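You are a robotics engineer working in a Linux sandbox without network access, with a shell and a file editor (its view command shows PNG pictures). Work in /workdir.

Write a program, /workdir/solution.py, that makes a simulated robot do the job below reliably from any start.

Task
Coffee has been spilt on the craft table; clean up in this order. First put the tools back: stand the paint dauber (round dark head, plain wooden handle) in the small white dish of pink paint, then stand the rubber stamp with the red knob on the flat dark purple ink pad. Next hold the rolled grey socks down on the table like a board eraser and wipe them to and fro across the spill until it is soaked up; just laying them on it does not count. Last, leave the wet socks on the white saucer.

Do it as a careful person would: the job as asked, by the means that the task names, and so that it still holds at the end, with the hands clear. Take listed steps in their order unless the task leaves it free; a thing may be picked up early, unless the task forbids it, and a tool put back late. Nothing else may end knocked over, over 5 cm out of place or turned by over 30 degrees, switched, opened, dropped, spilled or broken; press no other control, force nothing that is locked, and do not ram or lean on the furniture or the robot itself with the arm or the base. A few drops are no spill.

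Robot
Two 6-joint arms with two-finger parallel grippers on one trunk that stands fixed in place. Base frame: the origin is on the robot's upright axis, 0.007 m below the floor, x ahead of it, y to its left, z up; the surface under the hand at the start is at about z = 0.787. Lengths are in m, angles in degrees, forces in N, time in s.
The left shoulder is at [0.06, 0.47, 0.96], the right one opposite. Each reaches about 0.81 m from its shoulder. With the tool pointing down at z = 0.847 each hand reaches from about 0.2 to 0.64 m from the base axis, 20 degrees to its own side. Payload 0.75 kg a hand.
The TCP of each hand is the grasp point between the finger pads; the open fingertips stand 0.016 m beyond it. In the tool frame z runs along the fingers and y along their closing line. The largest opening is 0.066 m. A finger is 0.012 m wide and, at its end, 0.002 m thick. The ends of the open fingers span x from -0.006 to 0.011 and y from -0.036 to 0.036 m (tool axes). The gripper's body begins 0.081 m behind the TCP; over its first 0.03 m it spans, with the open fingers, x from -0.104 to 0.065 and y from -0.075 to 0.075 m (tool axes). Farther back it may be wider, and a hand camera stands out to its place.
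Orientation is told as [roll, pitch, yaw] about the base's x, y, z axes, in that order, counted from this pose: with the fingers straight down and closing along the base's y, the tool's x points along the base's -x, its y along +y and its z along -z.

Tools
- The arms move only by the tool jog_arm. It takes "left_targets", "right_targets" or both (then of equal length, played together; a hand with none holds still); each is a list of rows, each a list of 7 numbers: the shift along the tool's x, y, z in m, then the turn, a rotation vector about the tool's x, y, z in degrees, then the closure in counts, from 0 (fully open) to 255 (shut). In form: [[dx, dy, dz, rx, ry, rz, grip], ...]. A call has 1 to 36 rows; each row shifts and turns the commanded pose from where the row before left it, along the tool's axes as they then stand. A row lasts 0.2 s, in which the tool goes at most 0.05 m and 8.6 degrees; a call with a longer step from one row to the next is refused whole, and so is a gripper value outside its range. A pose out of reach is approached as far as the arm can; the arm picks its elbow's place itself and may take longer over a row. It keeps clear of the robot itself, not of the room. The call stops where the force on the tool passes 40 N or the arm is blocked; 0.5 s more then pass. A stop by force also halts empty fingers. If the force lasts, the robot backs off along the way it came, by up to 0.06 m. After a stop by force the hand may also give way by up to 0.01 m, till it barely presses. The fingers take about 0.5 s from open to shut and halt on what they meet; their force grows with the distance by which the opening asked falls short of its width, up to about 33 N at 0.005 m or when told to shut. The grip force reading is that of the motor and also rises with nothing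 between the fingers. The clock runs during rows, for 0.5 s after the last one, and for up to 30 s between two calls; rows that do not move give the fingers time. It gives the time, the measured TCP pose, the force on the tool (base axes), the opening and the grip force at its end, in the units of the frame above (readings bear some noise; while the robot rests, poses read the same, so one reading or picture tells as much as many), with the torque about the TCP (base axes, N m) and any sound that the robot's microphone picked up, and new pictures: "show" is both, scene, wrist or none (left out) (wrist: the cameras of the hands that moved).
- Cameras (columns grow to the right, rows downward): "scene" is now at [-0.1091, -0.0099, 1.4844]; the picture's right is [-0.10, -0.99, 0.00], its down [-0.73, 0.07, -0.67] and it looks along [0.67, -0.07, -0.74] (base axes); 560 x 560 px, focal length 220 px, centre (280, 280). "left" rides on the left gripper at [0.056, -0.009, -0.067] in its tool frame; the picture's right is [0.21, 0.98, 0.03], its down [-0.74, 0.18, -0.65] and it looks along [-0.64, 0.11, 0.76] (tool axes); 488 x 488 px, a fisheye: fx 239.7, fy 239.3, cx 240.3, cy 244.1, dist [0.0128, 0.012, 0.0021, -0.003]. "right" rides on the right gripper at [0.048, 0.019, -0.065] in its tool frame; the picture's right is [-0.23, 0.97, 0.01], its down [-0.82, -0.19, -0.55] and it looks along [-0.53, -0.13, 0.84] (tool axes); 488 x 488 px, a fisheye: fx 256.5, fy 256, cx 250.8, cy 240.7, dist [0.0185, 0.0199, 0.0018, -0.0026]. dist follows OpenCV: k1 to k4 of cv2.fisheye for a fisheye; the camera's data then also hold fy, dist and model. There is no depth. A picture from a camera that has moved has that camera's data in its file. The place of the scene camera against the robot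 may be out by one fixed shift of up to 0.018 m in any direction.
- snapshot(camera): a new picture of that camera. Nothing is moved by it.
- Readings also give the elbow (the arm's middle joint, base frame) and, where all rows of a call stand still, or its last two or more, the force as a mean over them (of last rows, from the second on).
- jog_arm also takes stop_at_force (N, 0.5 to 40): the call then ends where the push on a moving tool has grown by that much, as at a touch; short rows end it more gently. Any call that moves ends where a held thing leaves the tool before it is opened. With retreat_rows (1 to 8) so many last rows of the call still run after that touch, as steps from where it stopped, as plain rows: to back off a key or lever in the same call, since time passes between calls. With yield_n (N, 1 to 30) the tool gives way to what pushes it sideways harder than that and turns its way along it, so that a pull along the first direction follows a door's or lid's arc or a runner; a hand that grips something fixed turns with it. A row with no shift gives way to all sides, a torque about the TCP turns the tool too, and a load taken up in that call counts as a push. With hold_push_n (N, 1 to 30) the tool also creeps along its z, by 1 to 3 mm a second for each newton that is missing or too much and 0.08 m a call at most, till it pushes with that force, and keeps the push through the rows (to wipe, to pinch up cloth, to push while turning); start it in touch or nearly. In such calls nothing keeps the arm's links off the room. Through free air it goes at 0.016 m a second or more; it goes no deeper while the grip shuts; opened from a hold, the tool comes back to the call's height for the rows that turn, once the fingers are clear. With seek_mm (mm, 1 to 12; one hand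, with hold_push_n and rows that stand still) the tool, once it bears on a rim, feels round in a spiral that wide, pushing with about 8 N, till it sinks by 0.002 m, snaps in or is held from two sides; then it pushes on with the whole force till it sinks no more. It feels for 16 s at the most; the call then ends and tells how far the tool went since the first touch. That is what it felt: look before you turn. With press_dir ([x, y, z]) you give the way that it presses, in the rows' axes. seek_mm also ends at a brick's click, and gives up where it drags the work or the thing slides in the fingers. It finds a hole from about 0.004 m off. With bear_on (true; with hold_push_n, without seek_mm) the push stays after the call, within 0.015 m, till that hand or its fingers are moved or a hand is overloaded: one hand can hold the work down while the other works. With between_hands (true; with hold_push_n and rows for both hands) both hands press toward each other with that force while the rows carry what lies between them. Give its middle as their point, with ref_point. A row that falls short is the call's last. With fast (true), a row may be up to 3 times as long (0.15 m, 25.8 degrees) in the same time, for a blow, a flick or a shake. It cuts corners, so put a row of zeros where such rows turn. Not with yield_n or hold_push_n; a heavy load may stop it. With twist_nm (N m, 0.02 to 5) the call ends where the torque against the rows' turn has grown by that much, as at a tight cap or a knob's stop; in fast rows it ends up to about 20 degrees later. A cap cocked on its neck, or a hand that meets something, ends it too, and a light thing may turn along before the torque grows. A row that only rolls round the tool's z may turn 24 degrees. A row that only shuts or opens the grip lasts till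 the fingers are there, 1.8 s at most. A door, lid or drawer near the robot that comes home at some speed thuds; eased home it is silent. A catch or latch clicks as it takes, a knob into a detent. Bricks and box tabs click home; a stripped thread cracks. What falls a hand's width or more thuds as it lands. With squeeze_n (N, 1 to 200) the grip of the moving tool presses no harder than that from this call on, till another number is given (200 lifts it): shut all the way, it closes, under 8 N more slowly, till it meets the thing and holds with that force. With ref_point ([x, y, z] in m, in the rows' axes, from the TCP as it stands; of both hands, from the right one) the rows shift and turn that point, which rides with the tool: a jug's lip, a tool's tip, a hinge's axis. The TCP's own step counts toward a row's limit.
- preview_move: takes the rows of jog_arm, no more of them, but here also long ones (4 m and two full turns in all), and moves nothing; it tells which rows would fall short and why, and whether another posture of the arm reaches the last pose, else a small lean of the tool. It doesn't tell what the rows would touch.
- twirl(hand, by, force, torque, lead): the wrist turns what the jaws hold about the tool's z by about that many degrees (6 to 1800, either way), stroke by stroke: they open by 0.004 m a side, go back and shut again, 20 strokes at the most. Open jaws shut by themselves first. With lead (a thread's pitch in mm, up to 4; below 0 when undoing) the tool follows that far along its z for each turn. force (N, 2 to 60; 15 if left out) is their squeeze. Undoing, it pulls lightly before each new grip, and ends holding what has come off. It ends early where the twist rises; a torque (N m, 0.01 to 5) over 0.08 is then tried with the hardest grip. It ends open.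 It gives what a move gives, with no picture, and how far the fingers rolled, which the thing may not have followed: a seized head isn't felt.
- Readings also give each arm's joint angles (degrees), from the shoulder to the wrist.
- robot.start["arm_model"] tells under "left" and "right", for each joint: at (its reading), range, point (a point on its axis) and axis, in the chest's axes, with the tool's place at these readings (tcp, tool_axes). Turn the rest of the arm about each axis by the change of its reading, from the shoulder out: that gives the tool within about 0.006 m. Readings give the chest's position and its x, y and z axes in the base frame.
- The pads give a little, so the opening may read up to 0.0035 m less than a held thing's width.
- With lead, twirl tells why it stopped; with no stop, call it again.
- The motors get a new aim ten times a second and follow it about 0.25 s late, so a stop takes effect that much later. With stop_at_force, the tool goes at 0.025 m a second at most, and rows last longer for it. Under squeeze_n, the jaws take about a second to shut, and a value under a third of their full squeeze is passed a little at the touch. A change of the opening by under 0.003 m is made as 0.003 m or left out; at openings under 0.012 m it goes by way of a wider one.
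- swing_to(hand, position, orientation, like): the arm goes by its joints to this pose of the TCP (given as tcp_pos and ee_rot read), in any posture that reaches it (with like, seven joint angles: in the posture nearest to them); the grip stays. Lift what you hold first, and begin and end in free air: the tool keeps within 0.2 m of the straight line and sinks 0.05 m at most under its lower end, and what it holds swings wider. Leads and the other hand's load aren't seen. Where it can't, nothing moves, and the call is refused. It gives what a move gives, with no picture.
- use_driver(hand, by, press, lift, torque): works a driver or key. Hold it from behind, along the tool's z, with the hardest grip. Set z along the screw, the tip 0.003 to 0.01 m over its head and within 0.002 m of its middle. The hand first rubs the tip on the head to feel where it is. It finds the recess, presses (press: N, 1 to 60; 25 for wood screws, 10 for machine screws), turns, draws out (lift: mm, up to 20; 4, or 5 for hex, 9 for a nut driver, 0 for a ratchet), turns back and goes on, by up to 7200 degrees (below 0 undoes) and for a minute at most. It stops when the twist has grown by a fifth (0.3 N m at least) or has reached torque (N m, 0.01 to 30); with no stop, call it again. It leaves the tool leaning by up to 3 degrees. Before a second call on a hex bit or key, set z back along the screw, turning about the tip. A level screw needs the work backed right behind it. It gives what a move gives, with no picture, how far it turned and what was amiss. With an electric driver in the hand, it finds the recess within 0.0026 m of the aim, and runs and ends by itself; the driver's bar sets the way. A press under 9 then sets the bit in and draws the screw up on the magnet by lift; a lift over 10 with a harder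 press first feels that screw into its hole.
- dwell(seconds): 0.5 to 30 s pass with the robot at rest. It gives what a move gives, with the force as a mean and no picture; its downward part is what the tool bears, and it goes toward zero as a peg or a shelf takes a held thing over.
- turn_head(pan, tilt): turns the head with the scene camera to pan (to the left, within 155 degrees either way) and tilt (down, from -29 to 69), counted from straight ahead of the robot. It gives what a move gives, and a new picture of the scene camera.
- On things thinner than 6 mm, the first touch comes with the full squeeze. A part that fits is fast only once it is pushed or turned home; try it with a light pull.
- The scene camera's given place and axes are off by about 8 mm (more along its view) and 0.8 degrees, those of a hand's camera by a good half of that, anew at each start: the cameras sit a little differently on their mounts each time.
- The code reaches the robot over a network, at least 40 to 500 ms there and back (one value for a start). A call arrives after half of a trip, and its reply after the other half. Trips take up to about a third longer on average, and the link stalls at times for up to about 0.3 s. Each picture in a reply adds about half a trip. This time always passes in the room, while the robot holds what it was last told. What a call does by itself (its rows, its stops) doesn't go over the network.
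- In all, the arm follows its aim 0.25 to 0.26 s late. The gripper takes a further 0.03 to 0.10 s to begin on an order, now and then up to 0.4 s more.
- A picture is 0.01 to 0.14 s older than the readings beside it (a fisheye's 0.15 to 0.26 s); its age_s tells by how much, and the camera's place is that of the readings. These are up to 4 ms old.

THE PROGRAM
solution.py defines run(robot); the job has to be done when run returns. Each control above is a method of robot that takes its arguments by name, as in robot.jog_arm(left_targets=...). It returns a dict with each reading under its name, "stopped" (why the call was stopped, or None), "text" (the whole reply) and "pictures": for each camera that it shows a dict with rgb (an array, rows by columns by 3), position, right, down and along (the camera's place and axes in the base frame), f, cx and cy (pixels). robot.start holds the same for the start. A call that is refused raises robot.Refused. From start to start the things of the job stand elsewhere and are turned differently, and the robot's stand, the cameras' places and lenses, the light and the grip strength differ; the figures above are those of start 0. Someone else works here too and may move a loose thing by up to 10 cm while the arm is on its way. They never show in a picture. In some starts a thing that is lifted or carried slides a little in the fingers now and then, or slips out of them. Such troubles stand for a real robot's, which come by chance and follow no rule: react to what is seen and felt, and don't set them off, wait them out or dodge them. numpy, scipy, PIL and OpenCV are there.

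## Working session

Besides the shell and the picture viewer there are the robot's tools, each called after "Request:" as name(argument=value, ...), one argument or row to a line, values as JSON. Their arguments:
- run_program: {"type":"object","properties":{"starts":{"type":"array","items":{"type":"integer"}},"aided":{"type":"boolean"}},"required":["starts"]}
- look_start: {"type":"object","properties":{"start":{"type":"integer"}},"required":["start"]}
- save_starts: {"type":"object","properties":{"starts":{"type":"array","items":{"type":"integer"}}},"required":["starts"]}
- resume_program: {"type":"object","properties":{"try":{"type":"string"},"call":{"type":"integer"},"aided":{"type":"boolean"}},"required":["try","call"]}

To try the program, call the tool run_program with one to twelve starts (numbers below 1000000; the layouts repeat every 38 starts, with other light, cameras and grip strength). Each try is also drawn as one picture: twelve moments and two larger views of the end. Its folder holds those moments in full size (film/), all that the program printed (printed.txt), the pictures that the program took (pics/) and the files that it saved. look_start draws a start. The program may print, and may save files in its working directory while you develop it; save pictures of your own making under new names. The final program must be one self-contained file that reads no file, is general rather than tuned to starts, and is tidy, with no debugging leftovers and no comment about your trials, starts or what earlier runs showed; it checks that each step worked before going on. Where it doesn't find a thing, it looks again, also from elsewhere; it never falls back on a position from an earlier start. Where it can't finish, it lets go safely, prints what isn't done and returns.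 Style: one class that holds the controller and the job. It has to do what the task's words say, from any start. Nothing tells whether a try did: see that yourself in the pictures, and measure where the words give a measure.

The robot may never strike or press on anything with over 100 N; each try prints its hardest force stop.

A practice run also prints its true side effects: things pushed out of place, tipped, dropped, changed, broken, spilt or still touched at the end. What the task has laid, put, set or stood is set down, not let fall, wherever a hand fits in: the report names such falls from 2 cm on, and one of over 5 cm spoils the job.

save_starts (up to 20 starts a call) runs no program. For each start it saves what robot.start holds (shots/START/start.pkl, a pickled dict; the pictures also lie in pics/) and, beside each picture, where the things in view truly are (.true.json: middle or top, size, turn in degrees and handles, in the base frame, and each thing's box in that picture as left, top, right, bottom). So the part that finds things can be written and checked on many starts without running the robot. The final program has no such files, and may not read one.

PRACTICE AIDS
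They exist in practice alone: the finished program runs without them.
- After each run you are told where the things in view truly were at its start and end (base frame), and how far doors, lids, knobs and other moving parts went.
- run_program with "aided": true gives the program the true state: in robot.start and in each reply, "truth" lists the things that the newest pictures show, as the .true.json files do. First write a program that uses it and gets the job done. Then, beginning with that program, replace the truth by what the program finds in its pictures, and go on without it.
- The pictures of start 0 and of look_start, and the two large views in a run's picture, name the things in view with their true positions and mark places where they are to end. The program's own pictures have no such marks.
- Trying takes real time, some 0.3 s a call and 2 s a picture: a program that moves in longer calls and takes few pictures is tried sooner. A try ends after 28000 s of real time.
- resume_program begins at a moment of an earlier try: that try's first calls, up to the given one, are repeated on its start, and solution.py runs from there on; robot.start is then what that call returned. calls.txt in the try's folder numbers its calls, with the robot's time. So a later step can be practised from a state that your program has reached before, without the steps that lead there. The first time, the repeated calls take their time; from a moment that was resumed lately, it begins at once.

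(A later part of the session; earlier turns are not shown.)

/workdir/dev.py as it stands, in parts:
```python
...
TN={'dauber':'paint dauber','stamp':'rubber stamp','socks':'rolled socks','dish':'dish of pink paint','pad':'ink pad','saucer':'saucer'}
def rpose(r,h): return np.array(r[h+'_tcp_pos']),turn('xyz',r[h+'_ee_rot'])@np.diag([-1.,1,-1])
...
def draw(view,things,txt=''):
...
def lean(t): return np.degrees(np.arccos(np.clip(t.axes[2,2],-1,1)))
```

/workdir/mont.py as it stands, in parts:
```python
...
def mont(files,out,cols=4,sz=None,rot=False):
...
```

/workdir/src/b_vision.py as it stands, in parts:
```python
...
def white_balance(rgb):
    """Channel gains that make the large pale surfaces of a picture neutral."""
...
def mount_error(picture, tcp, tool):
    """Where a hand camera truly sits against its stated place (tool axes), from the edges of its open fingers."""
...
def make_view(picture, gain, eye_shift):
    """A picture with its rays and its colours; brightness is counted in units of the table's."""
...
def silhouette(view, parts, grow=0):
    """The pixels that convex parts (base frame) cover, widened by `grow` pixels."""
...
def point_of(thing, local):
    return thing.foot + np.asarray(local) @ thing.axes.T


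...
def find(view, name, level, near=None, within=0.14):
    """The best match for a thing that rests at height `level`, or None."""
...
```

```bash
cd /workdir && cat src/b_vision.py
```

```text
# ---------------------------------------------------------------- cameras

FISHEYE_RIM = 1.09
OPEN_HALF = 0.033
# Corners of the +y finger, y counted from its pad: the two of its tip and the far ends of the edges that leave them.
FINGER = np.array([[-2.5, 0, 16], [7.4, 1.4, 16], [-19.9, 4.2, -40], [16.8, 16.4, -25]]) / 1000
FINGER_ROOT = np.array([[-6, 0, -5], [13, 0, -10], [-26, 5, -60], [22, 3, -60], [25, 30, -60], [0, 34, -60]]) / 1000


def white_balance(rgb):
    """Channel gains that make the large pale surfaces of a picture neutral."""
    pixels = cv2.blur(rgb, (5, 5))[::3, ::3].reshape(-1, 3).astype(float)
    tints = np.log(pixels[(pixels.min(1) > 70) & (pixels.max(1) < 245)])
    tints -= tints.mean(1, keepdims=True)
    cast = np.zeros(3)
    for width in (0.2, 0.12, 0.08):
        pale = tints[np.abs(tints - cast).max(1) < width]
        if len(pale) > 50:
            cast = np.median(pale, 0)
    return np.exp(-cast)


def camera_of(picture):
    axes = np.array([picture["right"], picture["down"], picture["along"]], float).T
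    return SimpleNamespace(rgb=np.ascontiguousarray(picture["rgb"], np.uint8), eye=np.array(picture["position"], float),
                           axes=spin(spin_of(axes)), centre=np.array([picture["cx"], picture["cy"]]),
                           focal=np.array([picture["f"], picture.get("fy", picture["f"])]),
                           lens=np.array(picture["dist"]) if picture.get("model") == "fisheye" else None)


def lens_stretch(view, angle):
    return np.polyval([*view.lens[::-1], 1], np.minimum(angle, 1.3) ** 2)


def project(view, points):
    local = (points - view.eye) @ view.axes
    if view.lens is None:
        flat = local[..., :2] / np.maximum(local[..., 2:], 0.01)
    else:
        angle = np.arctan2(length(local[..., :2]), local[..., 2])
        flat = unit(local[..., :2]) * (angle * lens_stretch(view, angle))[..., None]
    return flat * view.focal + view.centre


def pixel_rays(view):
    flat = (np.moveaxis(np.indices(view.rgb.shape[:2])[::-1], 0, -1) - view.centre) / view.focal
    if view.lens is None:
        return unit(at_height(flat, 1.0)) @ view.axes.T
    angle = radius = length(flat)
    for _ in range(5):
        angle = radius / lens_stretch(view, angle)
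    return at_height(unit(flat) * np.sin(angle)[..., None], np.cos(angle)) @ view.axes.T


def meet_level(view, rays, z):
    return view.eye + rays * ((z - view.eye[2]) / np.minimum(rays[..., 2:], -0.02))


def in_zone(points):
    return ((points[..., :2] > ZONE_LOW) & (points[..., :2] < ZONE_HIGH)).all(-1)


def sample(image, pixels):
    return ndimage.map_coordinates(image.astype(np.float32), [pixels[..., 1], pixels[..., 0]], order=1, mode="nearest")


def mount_error(picture, tcp, tool):
    """Where a hand camera truly sits against its stated place (tool axes), from the edges of its open fingers."""
    view = camera_of(picture)
    view.eye, view.axes = tool.T @ (view.eye - tcp), tool.T @ view.axes
    brightness = cv2.GaussianBlur(view.rgb, (0, 0), 1).max(2) / 100
    edges = ((FINGER[0], FINGER[2], (0, -1, 0), 16), (FINGER[1], FINGER[3], (0.7, 0.7, 0), 16),
             (FINGER[0], FINGER[1] * (1, 0, 1), (0, -1, 0), 4))
    points = np.vstack([np.linspace(a, b, 2 * n + 1)[1::2] for a, b, _, n in edges]) + (0, OPEN_HALF, 0)
    outward = np.vstack([[normal] * n for _, _, normal, n in edges])
    points, outward = (np.vstack([v, v * (1, -1, 1)]) for v in (points, outward))
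    best = np.zeros(3)
    for count, step, width in ((9, 0.002, 0.0016), (3, 0.001, 0.001), (3, 0.0004, 0.0006)):
        trials = best + step * (np.indices([2 * count + 1] * 3).reshape(3, -1).T - count)
        outside, inside = (sample(brightness, project(view, points + side * outward - trials[:, None]))
                           for side in (width, -width))
        contrast = np.tanh(outside - inside).mean(1)
        best = trials[contrast.argmax()]
    return best, contrast.max()


def make_view(picture, gain, eye_shift):
    """A picture with its rays and its colours; brightness is counted in units of the table's."""
    view = camera_of(picture)
    view.eye = view.eye + eye_shift
    view.rays = pixel_rays(view)
    view.hidden = (view.rays @ view.axes[:, 2] < np.cos(FISHEYE_RIM)) & (view.lens is not None)
    rgb = cv2.GaussianBlur(view.rgb.astype(np.float32), (0, 0), 0.4 if view.lens is None else 0.9)
    hue, view.sat, value = cv2.split(cv2.cvtColor((rgb * gain / 255).astype(np.float32), cv2.COLOR_RGB2HSV))
    view.hue = wrap(hue)
    wood = (view.hue > 22) & (view.hue < 50) & (view.sat > 0.25) & (view.sat < 0.56) & (value > 0.2)
    wood &= in_zone(meet_level(view, view.rays, ROUGH_TABLE_Z))
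    view.wood_sat, level = (np.median(view.sat[wood]), np.percentile(value[wood], 60)) if wood.sum() > 200 else (0.43, 0.7)
    view.value = value / level
    return view


def colour_mask(view, colour):
    """How much each pixel has the named colour, from 0 to 1."""
    hue, sat, value = view.hue, view.sat, view.value
    if colour == "black":
        return ramp(value * (1 + sat), 0.72, 0.52) * (1 if view.lens is None else ramp(value * (sat - 0.25), 0.06, 0.02))
    if colour == "red":
        return ramp(hue, 12, 8) * ramp(hue, -19, -14) * ramp(sat, 0.4, 0.52) * ramp(value, 0.08, 0.16)
    if colour == "pink":
        return ramp(hue, -2, -10) * ramp(hue, -65, -55) * ramp(sat, 0.22, 0.38) * ramp(value, 0.3, 0.45)
    if colour == "purple":
        return ramp(hue, -70, -85) * ramp(hue, -122, -114) * ramp(sat, 0.35, 0.5) * ramp(value, 0.08, 0.16)
    if colour == "grey":
        return ramp(sat, 0.3, 0.18) * ramp(value, 0.1, 0.2) * ramp(value, 1.25, 1.1)
    if colour == "white":
        return ramp(sat, 0.28, 0.18) * ramp(value, 0.6, 0.8)
    brown = ramp(hue, 2, 7) * ramp(hue, 52, 46)
    if colour == "coffee":
        return brown * ramp(sat - view.wood_sat, 0.07, 0.15) * ramp(value, 0.2, 0.3)
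    return brown * ramp(hue, 17, 23) * ramp(np.abs(sat - view.wood_sat), 0.16, 0.1) * ramp(value, 0.35, 0.45)


# ---------------------------------------------------------------- finding things

def outline(eye, part):
    """The outline of a convex part on a plane at unit distance from the eye, and that plane's axes."""
    ahead = unit(part.mean(0) - eye)
    frame = np.linalg.svd(ahead[None])[2][[1, 2, 0]]
    frame[2] = ahead
    flat = flatten(unit(part - eye), frame)
    return flat[cv2.convexHull(flat.astype(np.float32), returnPoints=False)[:, 0]], frame


def flatten(rays, frame):
    local = rays @ frame.T
    return local[:, :2] / np.maximum(local[:, 2:], 0.05)


def angle_outside(eye, part, rays):
    """By how much each ray misses a convex part; negative where it hits."""
    corners, frame = outline(eye, part)
    normals = unit((np.roll(corners, -1, 0) - corners)[:, ::-1] * (1, -1))
    return (flatten(rays, frame) @ normals.T - (normals * corners).sum(1)).max(1)


def silhouette(view, parts, grow=0):
    """The pixels that convex parts (base frame) cover, widened by `grow` pixels."""
    image = np.zeros(view.hidden.shape, np.uint8)
    for part in parts:
        corners, frame = outline(view.eye, part)
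        border = np.linspace(corners, np.roll(corners, -1, 0), 8, endpoint=False, axis=1).reshape(-1, 2)
        pixels = project(view, view.eye + at_height(border, 1.0) @ frame)
        cv2.fillPoly(image, [np.round(pixels).astype(np.int32)], 1)
    return cv2.dilate(image, cv2.getStructuringElement(cv2.MORPH_ELLIPSE, (2 * grow + 1,) * 2)) > 0


def thing_at(name, foot, axes, match=0.0):
    return SimpleNamespace(name=name, foot=np.array(foot, float), axes=np.array(axes, float), match=match, size=1.0)


def point_of(thing, local):
    return thing.foot + np.asarray(local) @ thing.axes.T


def body_of(thing):
    return [point_of(thing, part * thing.size) for part in SHAPES[thing.name].body]


def colour_gap(form, eye, rays):
    """Angle from each ray to the visible coloured region of a shape, all in the shape's own frame."""
    gap = np.min([angle_outside(eye, part, rays) for part in form.coloured], 0)
    for part in form.masking:
        if (part[:, 2].mean() - form.centre[2]) * (eye[2] - form.centre[2]) > 0:
            gap = np.maximum(gap, -angle_outside(eye, part, rays))
    if form.window is not None:
        gap = np.maximum(gap, angle_outside(eye, form.window, rays))
    return gap


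def fit(view, mask, guess, height_spread, lean_spread, stages=(0.2, 0.07, 0.02)):
    """Move a guessed thing until its outline matches the mask; `match` is their overlap, from 0 to 1."""
    form = SHAPES[guess.name]
    start = point_of(guess, form.centre)
    pixel = 1 / view.focal[0]
    spread = np.array([0.1, 0.1, height_spread, *np.radians([lean_spread] * 2), 1.0, form.size_spread, 0.5 * pixel])

    def unpack(x):
        x = x * spread
        return start + x[:3], spin([x[3], x[4], 0]) @ spin(x[5] * UP) @ guess.axes, np.exp(x[6]), x[7]

    def gaps(x, rays):
        centre, axes, size, swell = unpack(x)
        return colour_gap(form, (view.eye - centre) @ axes / size + form.centre, rays @ axes) - swell

    def surroundings(x, count):
        towards = unpack(x)[0] - view.eye
        radius = np.arctan(form.extent / length(towards))
        around = view.rays @ unit(towards) > np.cos(1.5 * radius + 2 * pixel)
        rows, columns = np.nonzero(around)
        keep = np.random.default_rng(0).permutation(len(rows))[:count]
        index = rows[keep], columns[keep]
        return view.rays[index], mask[index], ~view.hidden[index], radius

    x = np.zeros(len(spread))
    for softness in stages:
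        rays, seen, clear, radius = surroundings(x, int(150 / softness))
        soft = max(softness * radius, 0.6 * pixel)
        near = clear & (np.abs(gaps(x, rays)) < 3 * soft)
        if near.sum() < 12:
            return guess
        rays, seen, weight = rays[near], seen[near], 25 / np.sqrt(near.sum())
        x = least_squares(lambda x: np.r_[weight * (0.5 - 0.5 * np.tanh(gaps(x, rays) / soft) - seen), x], x,
                          x_scale="jac", ftol=2e-3, max_nfev=12).x
    centre, axes, size, _ = unpack(x)
    rays, seen, clear, radius = surroundings(x, 4000)
    gap = gaps(x, rays)
    inside, seen = gap < 0, (seen > 0.5) & (gap < 0.3 * radius + pixel)
    overlap = (inside & seen & clear).sum() / max(((inside | seen) & clear).sum(), 0.25 * inside.sum(), 1)
    found = thing_at(guess.name, centre - axes @ form.centre * size, axes, overlap)
    found.size = size
    return found


def blobs(view, mask, form, level, near, within):
    """Places on the level `level` where the mask has a patch that could be this shape, the likeliest first."""
    count, labels, stats, centres = cv2.connectedComponentsWithStats(((mask > 0.5) & ~view.hidden).astype(np.uint8))
    places = []
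    for area, (column, row) in zip(stats[1:, cv2.CC_STAT_AREA], np.round(centres[1:]).astype(int)):
        place = meet_level(view, view.rays[row, column], level + form.centre[2])
        share = area / (np.pi * (view.focal[0] * np.arctan(form.extent / length(place - view.eye))) ** 2)
        if area > 6 and 0.06 < share < 3 and in_zone(place) and (near is None or length(place[:2] - near[:2]) < within):
            places.append((abs(np.log(share / 0.6)), at_height(place, level)))
    return [place for _, place in sorted(places, key=lambda item: item[0])[:8]]


def find(view, name, level, near=None, within=0.14):
    """The best match for a thing that rests at height `level`, or None."""
    form = SHAPES[name]
    mask = colour_mask(view, form.colour)
    spreads = (0.0005, 0.5) if view.lens is None else (0.012, 4)
    places = blobs(view, mask, form, level, near, within) + ([] if near is None else [at_height(near, level)])
    guesses = [thing_at(name, place, turn("z", yaw)) for place in places for yaw in ([0] if form.is_round else [0, 60, 120])]
    rough = [(fit(view, mask, guess, *spreads, stages=(0.2,)).match, guess) for guess in guesses]
    fine = [fit(view, mask, guess, *spreads) for _, guess in sorted(rough, key=lambda item: -item[0])[:2]]
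    return max(fine, key=lambda thing: thing.match, default=None)
```

```bash
cd /workdir && cat base.py motion.py exp2.py dev.py t1.py mont.py
```

```text
import numpy as np, pickle, os, sys, time
from scipy.spatial.transform import Rotation as Rot
DOWN = np.diag([-1., 1., -1.])
def rpy_to_R(rpy): return Rot.from_euler('xyz', rpy, degrees=True).as_matrix() @ DOWN
def R_to_rpy(R): return Rot.from_matrix(R @ DOWN).as_euler('xyz', degrees=True)
def tool_R(heading, tilt):
    return Rot.from_euler('yz', [-tilt, heading], degrees=True).as_matrix() @ DOWN
def pose(r, h): return np.array(r[h+'_tcp_pos']), rpy_to_R(r[h+'_ee_rot'])
SIDE={'left':-1.,'right':1.}
L1,L2,L3,BEND=0.3059,0.3,0.1997,11.31
def shoulder(h): return np.array([0.06,-0.47*SIDE[h],0.96])
C_=np.array([[0,0,1.],[0,1,0],[-1,0,0]])
def fk(h,q):
    s=SIDE[h]
    Rz=Rot.from_euler('z',s*q[0],degrees=True).as_matrix()
    a,b=np.radians([q[1]+BEND,q[1]+q[2]])
    w=shoulder(h)+Rz@np.array([L1*np.sin(a)+L2*np.sin(b),0,L1*np.cos(a)+L2*np.cos(b)])
    R=Rz@Rot.from_euler('y',b-np.pi/2).as_matrix()@Rot.from_euler('XYX',[s*q[3],q[4],s*q[5]],degrees=True).as_matrix()@C_
    return w+L3*R[:,2],R
def ik(h,p,R):
    s=SIDE[h]
    w=p-L3*R[:,2]-shoulder(h)
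    az=np.arctan2(w[1],w[0]); r=np.hypot(w[0],w[1]); d=np.linalg.norm(w)
    e=np.arccos(np.clip((d*d-L1*L1-L2*L2)/(2*L1*L2),-1,1))
    a=np.arctan2(r,w[2])-np.arctan2(L2*np.sin(e),L1+L2*np.cos(e))
    M=Rot.from_euler('ZY',[az,a+e-np.pi/2]).as_matrix().T@R@C_.T
    x=Rot.from_matrix(M).as_euler('XYX',degrees=True)
    return np.array([s*np.degrees(az),np.degrees(a)-BEND,np.degrees(e)+BEND,s*x[0],x[1],s*x[2]])
def jq(r,h): return np.delete(np.array(r[h+'_joint angles']),2)
import cv2
class Cam:
    def __init__(s,pic):
        s.rgb=pic['rgb']; s.p=np.array(pic['position'],float)
        A=np.array([pic['right'],pic['down'],pic['along']],float).T
        s.R=Rot.from_matrix(A).as_matrix()
        s.f=np.array([pic['f'],pic.get('fy',pic['f'])]); s.c=np.array([pic['cx'],pic['cy']])
        s.k=np.array(pic['dist']) if pic.get('model')=='fisheye' else None
    def project(s,P):
        X=(np.asarray(P,float)-s.p)@s.R
        if s.k is None: return X[...,:2]/np.maximum(X[...,2:],1e-6)*s.f+s.c
        r=np.maximum(np.hypot(X[...,0],X[...,1]),1e-9); t=np.arctan2(r,X[...,2])
        td=t*(1+s.k[0]*t**2+s.k[1]*t**4+s.k[2]*t**6+s.k[3]*t**8)
        return X[...,:2]*(td/r)[...,None]*s.f+s.c
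    def ray(s,uv):
        m=(np.asarray(uv,float)-s.c)/s.f
        if s.k is None:
            d=np.concatenate([m,np.ones_like(m[...,:1])],-1); d/=np.linalg.norm(d,axis=-1,keepdims=True)
        else:
            td=np.maximum(np.linalg.norm(m,axis=-1),1e-9); t=td.copy()
            for _ in range(8): t=td/(1+s.k[0]*t**2+s.k[1]*t**4+s.k[2]*t**6+s.k[3]*t**8)
            d=np.concatenate([m*(np.sin(t)/td)[...,None],np.cos(t)[...,None]],-1)
        return d@s.R.T
    def hit(s,uv,z):
        d=s.ray(uv); return s.p+d*((z-s.p[2])/d[...,2])[...,None]
DEAD=np.array([0.12,1.0,0.55,0.05,0.25,0.1])
class Mover:
    def __init__(s,robot):
        s.robot=robot; s.r=robot.start; s.log=[]
        s.cmd={h:pose(s.r,h) for h in SIDE}
        s.grip={h:0 for h in SIDE}
        s.play={h:np.zeros(6) for h in SIDE}
        s.bias={h:np.zeros(6) for h in SIDE}
        s.truth={}
        s.take(s.r,'start')
    def take(s,r,tag):
        if 'time' in r: s.r=r
        for t in r.get('truth',[]):
            if t['name']=='rubber stamp' and t['centre'][1]<-.6: continue
            s.truth[t['name']]=t
        s.log.append(dict(tag=tag,r={**{k:v for k,v in s.r.items() if k not in('text','pictures','truth')},'pictures':r['pictures']},truth=dict(s.truth),cmd=dict(s.cmd)))
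    def pose(s,h): return pose(s.r,h)
    def go(s,h,path,step=0.03,show='none',learn=True,tag='',**kw):
        p0,R0=s.pose(h); poses=[]
        for j,(p,R) in enumerate(path):
            p=np.array(p,float); rv=Rot.from_matrix(R0.T@R).as_rotvec()
            n=max(1,int(np.ceil(max(np.linalg.norm(p-p0)/step,np.degrees(np.linalg.norm(rv))/6))))
            ts=list(np.arange(1,n+1)/n)
            if j==len(path)-1: ts[-1:]=[1-.45/n,1-.12/n,1]
            poses+=[(p0+(p-p0)*t,R0@Rot.from_rotvec(rv*t).as_matrix()) for t in ts]
            p0,R0=p,R
        q0=ik(h,*s.pose(h)); qs=q0; cp,cR=s.cmd[h]; rows=[]
        for p,R in poses:
            q=ik(h,p,R)
            s.play[h]=np.clip(s.play[h]+np.clip((q-q0)/0.1,-1,1),-1,1); q0=q
            p,R=fk(h,q+s.bias[h]+DEAD*s.play[h])
            rv=Rot.from_matrix(cR.T@R).as_rotvec(); d=p-cp
            n=max(1,int(np.ceil(max(np.linalg.norm(d)/.049,np.degrees(np.linalg.norm(rv))/8.5))))
            for k in range(n):
                rows.append([float(x) for x in (*(cR.T@d/n),*np.degrees(rv/n),s.grip[h])]); cR=cR@Rot.from_rotvec(rv/n).as_matrix()
            cp=p
        s.cmd[h]=(cp,cR)
        for i in range(0,len(rows),36):
            r=s.robot.jog_arm(**{h+'_targets':rows[i:i+36]},show=show if i+36>=len(rows) else 'none',**kw)
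            s.take(r,tag)
            extra=[l for l in r['text'].split('\n') if not l.startswith(('left_','right_','chest','head','time','right joints','left joints'))]
            if r['stopped'] or extra: print('   !!',r['stopped'],extra)
            if r['stopped']:
                s.cmd[h]=fk(h,ik(h,*s.pose(h))+s.bias[h]); s.play[h]*=0; break
        p,R=s.pose(h); lag=ik(h,*s.cmd[h])-ik(h,p,R)
        if learn: s.bias[h]=lag-DEAD*s.play[h]
        print(f"{tag:8s}t{r['time']} to",np.round(p0,3),'err',np.round((p-p0)*1000,1),np.round(Rot.from_matrix(R@R0.T).as_rotvec(degrees=True),1),'lag',np.round(lag[[0,1,2,4]],2),'play',np.round(s.play[h][[0,1,2,4]],1),'F',r[h+'_ft_force'],r[h+'_opening'])
        return r
    def settle(s,h,p,R,tol=0.0015,**kw):
        for i in range(4):
            s.go(h,[(p,R)],**kw)
            if np.linalg.norm(s.pose(h)[0]-p)<tol: break
    def snap(s,c,tag=''):
        r=s.robot.snapshot(camera=c); s.take(r,tag); return r['pictures'][c]
    def close(s,h,g,**kw):
        s.grip[h]=g
        r=s.robot.jog_arm(**{h+'_targets':[[0,0,0,0,0,0,g]]*2},show='none',**kw); s.take(r,'grip')
        print('grip',r['time'],r[h+'_opening'],r[h+'_finger_force'],r['stopped'])
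def run(robot):
    np.set_printoptions(precision=4,suppress=True,linewidth=200)
    m=Mover(robot); h='right'; Z=np.array([0,0,1.])
    try:
        m.go('left',[((.3,.4,1.08),tool_R(-20,0))])
        def T(n): return np.array(m.truth[n]['centre'])
        def rep(n):
            t=m.truth[n]; p,R=m.pose(h); print('   TRUTH',n,t['centre'],t['yaw'],t['tilt'],t['foot_top_z'],'minus tcp',np.round((T(n)-p)*1000))
        def az(p): d=p-shoulder(h); return np.degrees(np.arctan2(d[1],d[0]))
        z0=m.truth['rolled socks']['foot_top_z'][0]
        for n,g,gz,pz,tilt in [('paint dauber','dish of pink paint',.065,.007,25),('rubber stamp','ink pad',.058,.015,45)]:
            p=T(n); p[2]=z0+gz; R=tool_R(az(p),tilt)
            for up in (.14,.08,.045,0):
                m.settle(h,p+Z*up,R,tag=n[:5]); m.snap(h,n)
            m.close(h,255); m.snap(h,n); rep(n)
            m.settle(h,p+Z*.05,R,tag='lift'); m.snap(h,n); rep(n)
            m.go(h,[(p+Z*.11,R)])
            q=T(g); q[2]=z0+gz+pz; R=tool_R(az(q),tilt)
            for up in (.1,.04,.01,0,-.004):
                m.settle(h,q+Z*up,R,tag='place',learn=up>0); m.snap(h,g); rep(n)
                if up>0.02: q[:2]+=(T(g)-T(n))[:2]
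            m.close(h,0); m.go(h,[(q+Z*.1,R)],show='wrist',tag='away'); rep(n)
        n='rolled socks'
        p=T(n); p[2]=z0+.032
        hd=(m.truth[n]['yaw']+90-az(p)+90)%180-90+az(p); R=tool_R(hd,15)
        for up in (.16,.09,.05,0):
            m.settle(h,p+Z*up,R,tag='socks'); m.snap(h,n)
        rep(n); m.close(h,255); m.snap(h,n); rep(n)
        m.settle(h,p+Z*.05,R,tag='lift'); m.snap(h,n); rep(n)
        m.snap('scene')
        c=T('dish of pink paint')+(-.14,-.07,0); c[2]=p[2]; R=tool_R(az(c),15)
        m.settle(h,c+Z*.04,R); m.settle(h,c+Z*.01,R); m.go(h,[(c-Z*.008,R)],learn=False,show='wrist');rep(n)
        for k in range(2):
            m.go(h,[(c+(0,.07,-.008),R)],step=.015,learn=False,show='wrist',tag='wipe');rep(n)
            m.go(h,[(c+(0,-.07,-.008),R)],step=.015,learn=False,show='wrist',tag='wipe');rep(n)
            m.go(h,[(c+(0,-.07,.05),R),(c+(0.05,-.07,.15),R)],show='both',tag='look');rep(n)
            if k==0:
                m.settle(h,c+(0,-.07,.01),R); m.go(h,[(c+(0,-.07,-.008),R)],learn=False)
    finally:
        pickle.dump(m.log,open('log.pkl','wb'))
import glob,pickle,json,time,sys
from mont import mont
for f in sorted(glob.glob('/workdir/src/[a-z]_*.py')): exec(compile(open(f).read(),f,'exec'))
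np.set_printoptions(precision=3,suppress=True,linewidth=200)
TN={'dauber':'paint dauber','stamp':'rubber stamp','socks':'rolled socks','dish':'dish of pink paint','pad':'ink pad','saucer':'saucer'}
def rpose(r,h): return np.array(r[h+'_tcp_pos']),turn('xyz',r[h+'_ee_rot'])@np.diag([-1.,1,-1])
def shot(s):
    d=pickle.load(open(f'/workdir/shots/{s}/start.pkl','rb')); th={}
    for c in['scene','left','right']:
        for t in json.load(open(f'/workdir/shots/{s}/pics/000_{c}.true.json'))['things']:
            if not(t['name']=='rubber stamp' and t['centre'][1]<-.6): th[t['name']]=t
    return d,{k:th[v] for k,v in TN.items()}
def draw(view,things,txt=''):
    im=view.rgb[...,::-1].copy()
    im[view.hidden]=im[view.hidden]*.7+(60,0,0)
    for t in things:
        if t is None: continue
        F=SHAPES[t.name]
        for parts,col in[([*F.masking]+([F.window] if F.window is not None else []),(255,255,0)),(F.coloured,(0,255,0))]:
            m=silhouette(view,[point_of(t,p*t.size) for p in parts]).astype(np.uint8)
            cv2.drawContours(im,cv2.findContours(m,cv2.RETR_LIST,cv2.CHAIN_APPROX_NONE)[0],-1,col,1)
    if view.lens is not None: im=im[::-1,::-1].copy()
    cv2.putText(im,txt,(3,16),0,.55,(255,255,255),2)
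    return im
def lean(t): return np.degrees(np.arccos(np.clip(t.axes[2,2],-1,1)))
from dev import *
for s in range(20):
    d,th=shot(s); t0=time.time()
    v=make_view(d['pictures']['scene'],white_balance(d['pictures']['scene']['rgb']),0)
    F={n:find(v,n,ROUGH_TABLE_Z) for n in SHAPES}
    E={n:(t.foot[:2]-th[n]['centre'][:2])*1000 for n,t in F.items() if t}
    m=np.median(list(E.values()),0)
    print(s,m.round(),' '.join(f"{n[:3]} {F[n].match:.2f} {e[0]-m[0]:.0f},{e[1]-m[1]:.0f}" for n,e in E.items()),'yaw',wrap(bearing(F['socks'].axes[:,0])-th['socks']['yaw']-90,180).round(),wrap(bearing(F['pad'].axes[:,0])-th['pad']['yaw'],180).round(),round(time.time()-t0,1))
import cv2,numpy as np,sys
def mont(files,out,cols=4,sz=None,rot=False):
    ims=[]
    for f in files:
        im=cv2.imread(f) if isinstance(f,str) else f
        if rot: im=im[::-1,::-1].copy()
        if sz: im=cv2.resize(im,sz,interpolation=cv2.INTER_AREA if im.shape[1]>sz[0] else cv2.INTER_CUBIC)
        ims.append(im)
    while len(ims)%cols: ims.append(np.zeros_like(ims[0]))
    cv2.imwrite(out,np.vstack([np.hstack(ims[i:i+cols]) for i in range(0,len(ims),cols)]))
if __name__=='__main__':
    mont([f'shots/{s}/pics/000_right.png' for s in range(12)],'v/r.png',rot=True)
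    mont([f'shots/{s}/pics/000_left.png' for s in range(12)],'v/l.png',rot=True)
    mont([f'shots/{s}/pics/000_scene.png' for s in (0,3,7,10,15,19)],'v/s.png',cols=3)
```

View /workdir/start0/pics/000_scene.png

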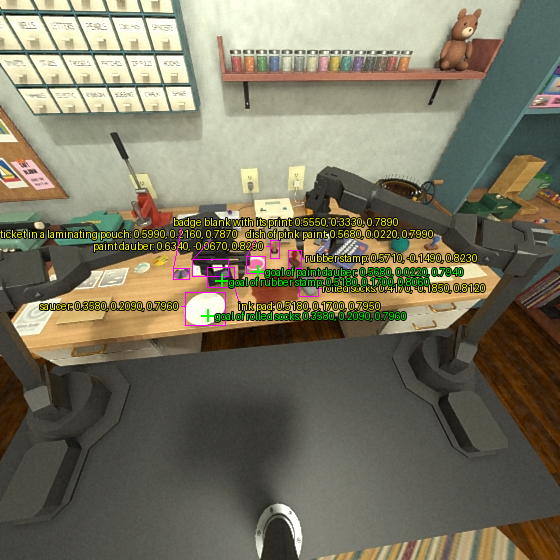

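```bash
cd /workdir && cat > t3.py <<'EOF'
from dev import *
L=pickle.load(open('runs/003_start2/log.pkl','rb'))
P=[e for e in L if 'right' in e['r']['pictures']]
print(len(P))
e0=P[0]
gain=white_balance(e0['r']['pictures']['right']['rgb'])
off,c=mount_error(e0['r']['pictures']['right'],*rpose(e0['r'],'right')); print(off,c,gain)
ims=[]
for i,e in enumerate(P[1:]):
    p,R=rpose(e['r'],'right')
    v=make_view(e['r']['pictures']['right'],gain,R@off)
    o=e['r']['right_opening']/2
    f=np.vstack([FINGER,FINGER_ROOT])+(0,o,0)
    v.hidden|=silhouette(v,[p+f@R.T,p+(f*(1,-1,1))@R.T],2)
    if i in (0,2,3,5,8,10,13,15,17,20,25,29):
        ims.append(draw(v,[],str(i)))
mont(ims,'v/a.png',cols=4,sz=(420,420))
EOF
python3 t3.py
```

```text
38
[-0.006  0.     0.011] 0.61211556 [0.974 1.011 1.015]
```

View /workdir/v/a.png

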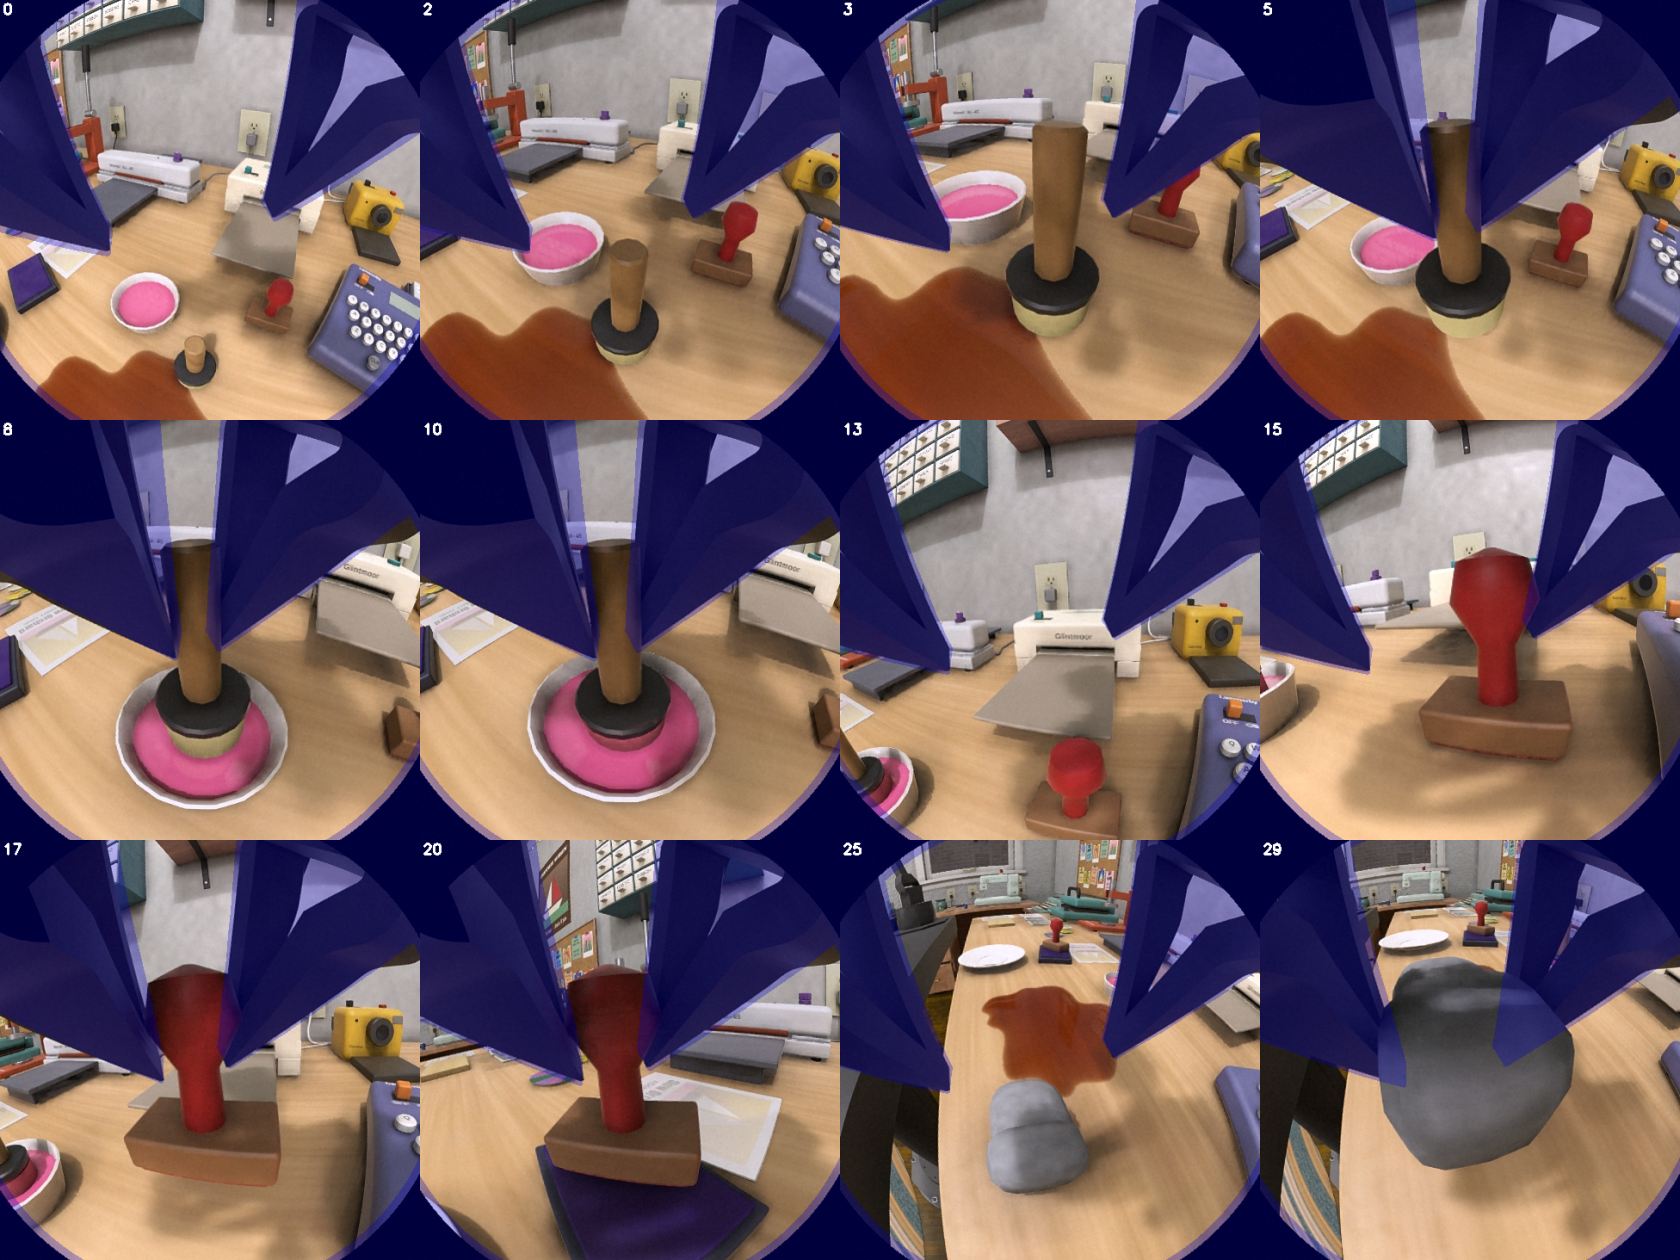

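```bash
cd /workdir && cat > t3.py <<'EOF'
from dev import *
L=pickle.load(open('runs/003_start2/log.pkl','rb'))
P=[e for e in L if 'right' in e['r']['pictures']]
e0=P[0]
gain=white_balance(e0['r']['pictures']['right']['rgb'])
off,c=mount_error(e0['r']['pictures']['right'],*rpose(e0['r'],'right')); print(off,c,gain)
ims=[]
z0=e0['truth']['rolled socks']['foot_top_z'][0]; print(z0)
for i,e in enumerate(P[1:]):
    p,R=rpose(e['r'],'right')
    t0=time.time()
    v=make_view(e['r']['pictures']['right'],gain,R@off)
    o=e['r']['right_opening']/2
    f=np.vstack([FINGER,FINGER_ROOT])+(0,o,0)
    v.hidden|=silhouette(v,[p+f@R.T,p+(f*(1,-1,1))@R.T],2)
    names=['dauber','dish'] if i<12 else ['stamp','pad'] if i<24 else ['socks','saucer']
    F=[]
    s=f'{i} tcpz {(p[2]-z0)*1000:.0f} '
    for n in names:
        T=e['truth'][TN[n]]; c=np.array([*T['centre'][:2],T['foot_top_z'][0]])
        t=find(v,n,c[2],near=c+(.01,-.01,0)); F.append(t)
        s+=f"| {n} m{t.match:.2f} err {((t.foot-c)*1000).round()} sz {t.size:.2f} lean {lean(t):.1f}/{T['tilt']} tool {(R.T@(point_of(t,SHAPES[n].centre)-p)*1000).round()} "
    print(s,round(time.time()-t0,1))
    if i in (0,2,3,5,8,11,13,15,17,20,23,25):
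        ims.append(draw(v,F,str(i)))
    if i>30: break
mont(ims,'v/a.png',cols=4,sz=(420,420))
EOF
python3 t3.py
```

```text
[-0.006  0.     0.011] 0.61211556 [0.974 1.011 1.015]
0.777
0 tcpz 206 | dauber m0.96 err [-4. 15.  5.] sz 1.00 lean 6.2/0 tool [ 71.  14. 162.] | dish m0.98 err [-11.   5.  27.] sz 1.01 lean 4.8/0 tool [ -8.  51. 187.]  0.4
1 tcpz 148 | dauber m0.97 err [-3.  7.  5.] sz 1.00 lean 4.8/0 tool [ 53.   6. 107.] | dish m0.98 err [-8. -3. 22.] sz 1.01 lean 4.5/0 tool [-24.  42. 137.]  0.4
2 tcpz 112 | dauber m0.98 err [-0.  3.  5.] sz 1.00 lean 4.8/0 tool [36.  0. 75.] | dish m0.98 err [-6. -7. 19.] sz 1.01 lean 4.5/0 tool [-39.  36. 107.]  0.4
3 tcpz 67 | dauber m0.97 err [ 2. -2.  5.] sz 1.00 lean 4.5/0 tool [18. -5. 33.] | dish m0.98 err [ -4. -13.  16.] sz 1.00 lean 4.2/0 tool [-54.  30.  68.]  0.4
4 tcpz 67 | dauber m0.97 err [ 3. -4.  7.] sz 1.00 lean 2.6/4 tool [18. -0. 31.] | dish m0.71 err [5. 3. 8.] sz 1.00 lean 7.2/0 tool [-66.  37.  82.]  0.4
5 tcpz 114 | dauber m0.97 err [ 2. -2.  7.] sz 1.00 lean 2.1/5 tool [18. -0. 31.] | dish m0.99 err [-6. -6. 19.] sz 1.01 lean 5.3/0 tool [-41.  39. 110.]  0.4
6 tcpz 173 | dauber m0.97 err [ 0. -0.  7.] sz 1.00 lean 1.4/5 tool [18. -0. 32.] | dish m0.91 err [-13.   7.  20.] sz 1.01 lean 13.4/0 tool [ 62.  11. 126.]  0.5
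7 tcpz 111 | dauber m0.97 err [ 2. -2.  7.] sz 1.00 lean 1.8/5 tool [18. -1. 31.] | dish m0.72 err [-16.  -2.   2.] sz 1.00 lean 25.2/0 tool [51.  7. 83.]  0.5
8 tcpz 83 | dauber m0.92 err [ 2. -2.  8.] sz 1.00 lean 1.9/5 tool [18. -0. 30.] | dish m0.58 err [-14.  -4.   3.] sz 1.00 lean 24.6/0 tool [40.  5. 57.]  0.5
9 tcpz 74 | dauber m0.90 err [ 6. -2.  9.] sz 1.00 lean 10.3/5 tool [17. -0. 30.] | dish m0.68 err [-13.  -6.   5.] sz 1.00 lean 21.2/0 tool [37.  4. 46.]  0.4
10 tcpz 71 | dauber m0.86 err [ 8. -2. 10.] sz 1.00 lean 13.3/5 tool [17. -1. 29.] | dish m0.65 err [-13.  -7.   6.] sz 1.00 lean 20.0/0 tool [34.  4. 43.]  0.5
11 tcpz 170 | dauber m0.97 err [-2. 10.  4.] sz 1.00 lean 2.9/4 tool [ 58.  11. 125.] | dish m0.61 err [-10.   5.  27.] sz 1.01 lean 3.8/0 tool [ 62.  13. 115.]  0.4
12 tcpz 201 | stamp m0.98 err [-2.  2.  6.] sz 1.00 lean 5.3/0 tool [106.  -1. 102.] | pad m0.00 err [ 10. -10.   0.] sz 1.00 lean 0.0/1 tool [ 94. 331. 172.]  0.2
13 tcpz 138 | stamp m0.97 err [-2. -5. 10.] sz 1.00 lean 3.5/0 tool [61. -6. 53.] | pad m0.00 err [ 10. -10.   0.] sz 1.00 lean 0.0/1 tool [ 46. 332. 129.]  0.2
14 tcpz 103 | stamp m0.98 err [-1. -9.  7.] sz 1.00 lean 3.9/0 tool [ 39. -10.  30.] | pad m0.00 err [ 10. -10.   0.] sz 1.00 lean 0.0/1 tool [ 22. 333. 102.]  0.2
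15 tcpz 58 | stamp m0.98 err [ -2. -12.   4.] sz 1.00 lean 3.5/0 tool [  9. -12.  -0.] | pad m0.00 err [ 10. -10.   0.] sz 1.00 lean 0.0/1 tool [-10. 333.  70.]  0.2
16 tcpz 58 | stamp m0.97 err [ -0. -13.   5.] sz 1.00 lean 1.9/4 tool [ 8.  1. -1.] | pad m0.00 err [ 10. -10.   0.] sz 1.00 lean 0.0/1 tool [ -9. 333.  71.]  0.2
17 tcpz 107 | stamp m0.98 err [ -2. -13.   6.] sz 1.00 lean 3.5/4 tool [ 8.  1. -0.] | pad m0.00 err [ 10. -10.   0.] sz 1.00 lean 0.0/1 tool [ 27. 332. 106.]  0.2
18 tcpz 173 | stamp m0.98 err [-2. -7.  6.] sz 1.00 lean 2.5/5 tool [ 8.  1. -1.] | pad m1.00 err [-3.  6.  5.] sz 1.00 lean 1.5/1 tool [106.   8. 111.]  0.4
19 tcpz 112 | stamp m0.98 err [ 1. -7.  6.] sz 1.00 lean 2.1/4 tool [ 8.  1. -1.] | pad m0.91 err [-4. -4.  8.] sz 1.00 lean 20.0/1 tool [66.  1. 62.]  0.4
20 tcpz 83 | stamp m0.98 err [ 1. -9.  7.] sz 1.00 lean 3.0/4 tool [ 7.  1. -1.] | pad m0.86 err [  5. -20.  -9.] sz 1.00 lean 25.5/1 tool [ 64. -11.  48.]  0.4
21 tcpz 74 | stamp m0.97 err [  0. -10.   6.] sz 1.00 lean 4.2/4 tool [ 8.  1. -1.] | pad m0.82 err [  8. -20. -17.] sz 1.00 lean 17.4/1 tool [ 61. -12.  47.]  0.4
22 tcpz 74 | stamp m0.97 err [ 2. -9.  6.] sz 1.00 lean 2.9/4 tool [ 8.  1. -1.] | pad m0.81 err [  7. -26.  -8.] sz 1.00 lean 23.7/1 tool [ 60. -14.  38.]  0.4
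23 tcpz 175 | stamp m0.95 err [-6.  1. 13.] sz 1.00 lean 4.4/1 tool [72.  8. 68.] | pad m0.71 err [-23. -41.  -0.] sz 1.00 lean 4.0/1 tool [150.   5.  77.]  0.3
24 tcpz 189 | socks m0.90 err [-7. 11. 15.] sz 1.04 lean 10.9/0 tool [ 23.   6. 148.] | saucer m0.98 err [ 6. 76. 20.] sz 1.09 lean 5.3/0 tool [-404.   11.  270.]  0.3
25 tcpz 122 | socks m0.90 err [-6.  2. 14.] sz 1.02 lean 10.7/0 tool [15.  5. 82.] | saucer m0.98 err [19. 53. 26.] sz 1.08 lean 5.2/0 tool [-401.    0.  193.]  0.4
26 tcpz 83 | socks m0.91 err [-9. -5. 15.] sz 1.01 lean 21.2/0 tool [12.  1. 42.] | saucer m0.93 err [25. 34. 30.] sz 1.06 lean 5.2/0 tool [-391.   -6.  148.]  0.4
27 tcpz 32 | socks m0.94 err [  3. -12.   5.] sz 1.00 lean 10.3/0 tool [13. -8. -1.] | saucer m0.68 err [33. 24. 32.] sz 1.02 lean 0.7/0 tool [-398.  -16.   94.]  0.4
28 tcpz 31 | socks m0.95 err [ 1. -5.  4.] sz 1.00 lean 10.9/0 tool [ 2. -2.  2.] | saucer m0.72 err [31. -6. 34.] sz 1.03 lean 1.0/0 tool [-370.  -12.   85.]  0.3
29 tcpz 81 | socks m0.94 err [-1. -2.  4.] sz 1.00 lean 8.0/1 tool [ 2. -1.  3.] | saucer m0.93 err [25. 33. 30.] sz 1.06 lean 5.2/0 tool [-392.   -8.  145.]  0.4
30 tcpz 31 | socks m0.90 err [  1. -13.   7.] sz 1.00 lean 6.3/3 tool [ 4. -9. -1.] | saucer m0.00 err [ 10. -10.   0.] sz 1.00 lean 0.0/0 tool [-131.  206.   57.]  0.3
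31 tcpz 31 | socks m0.86 err [-4.  1.  9.] sz 1.00 lean 8.9/4 tool [ 2.  3. -2.] | saucer m0.00 err [ 10. -10.   0.] sz 1.00 lean 0.0/0 tool [-81. 162.  43.]  0.3
```

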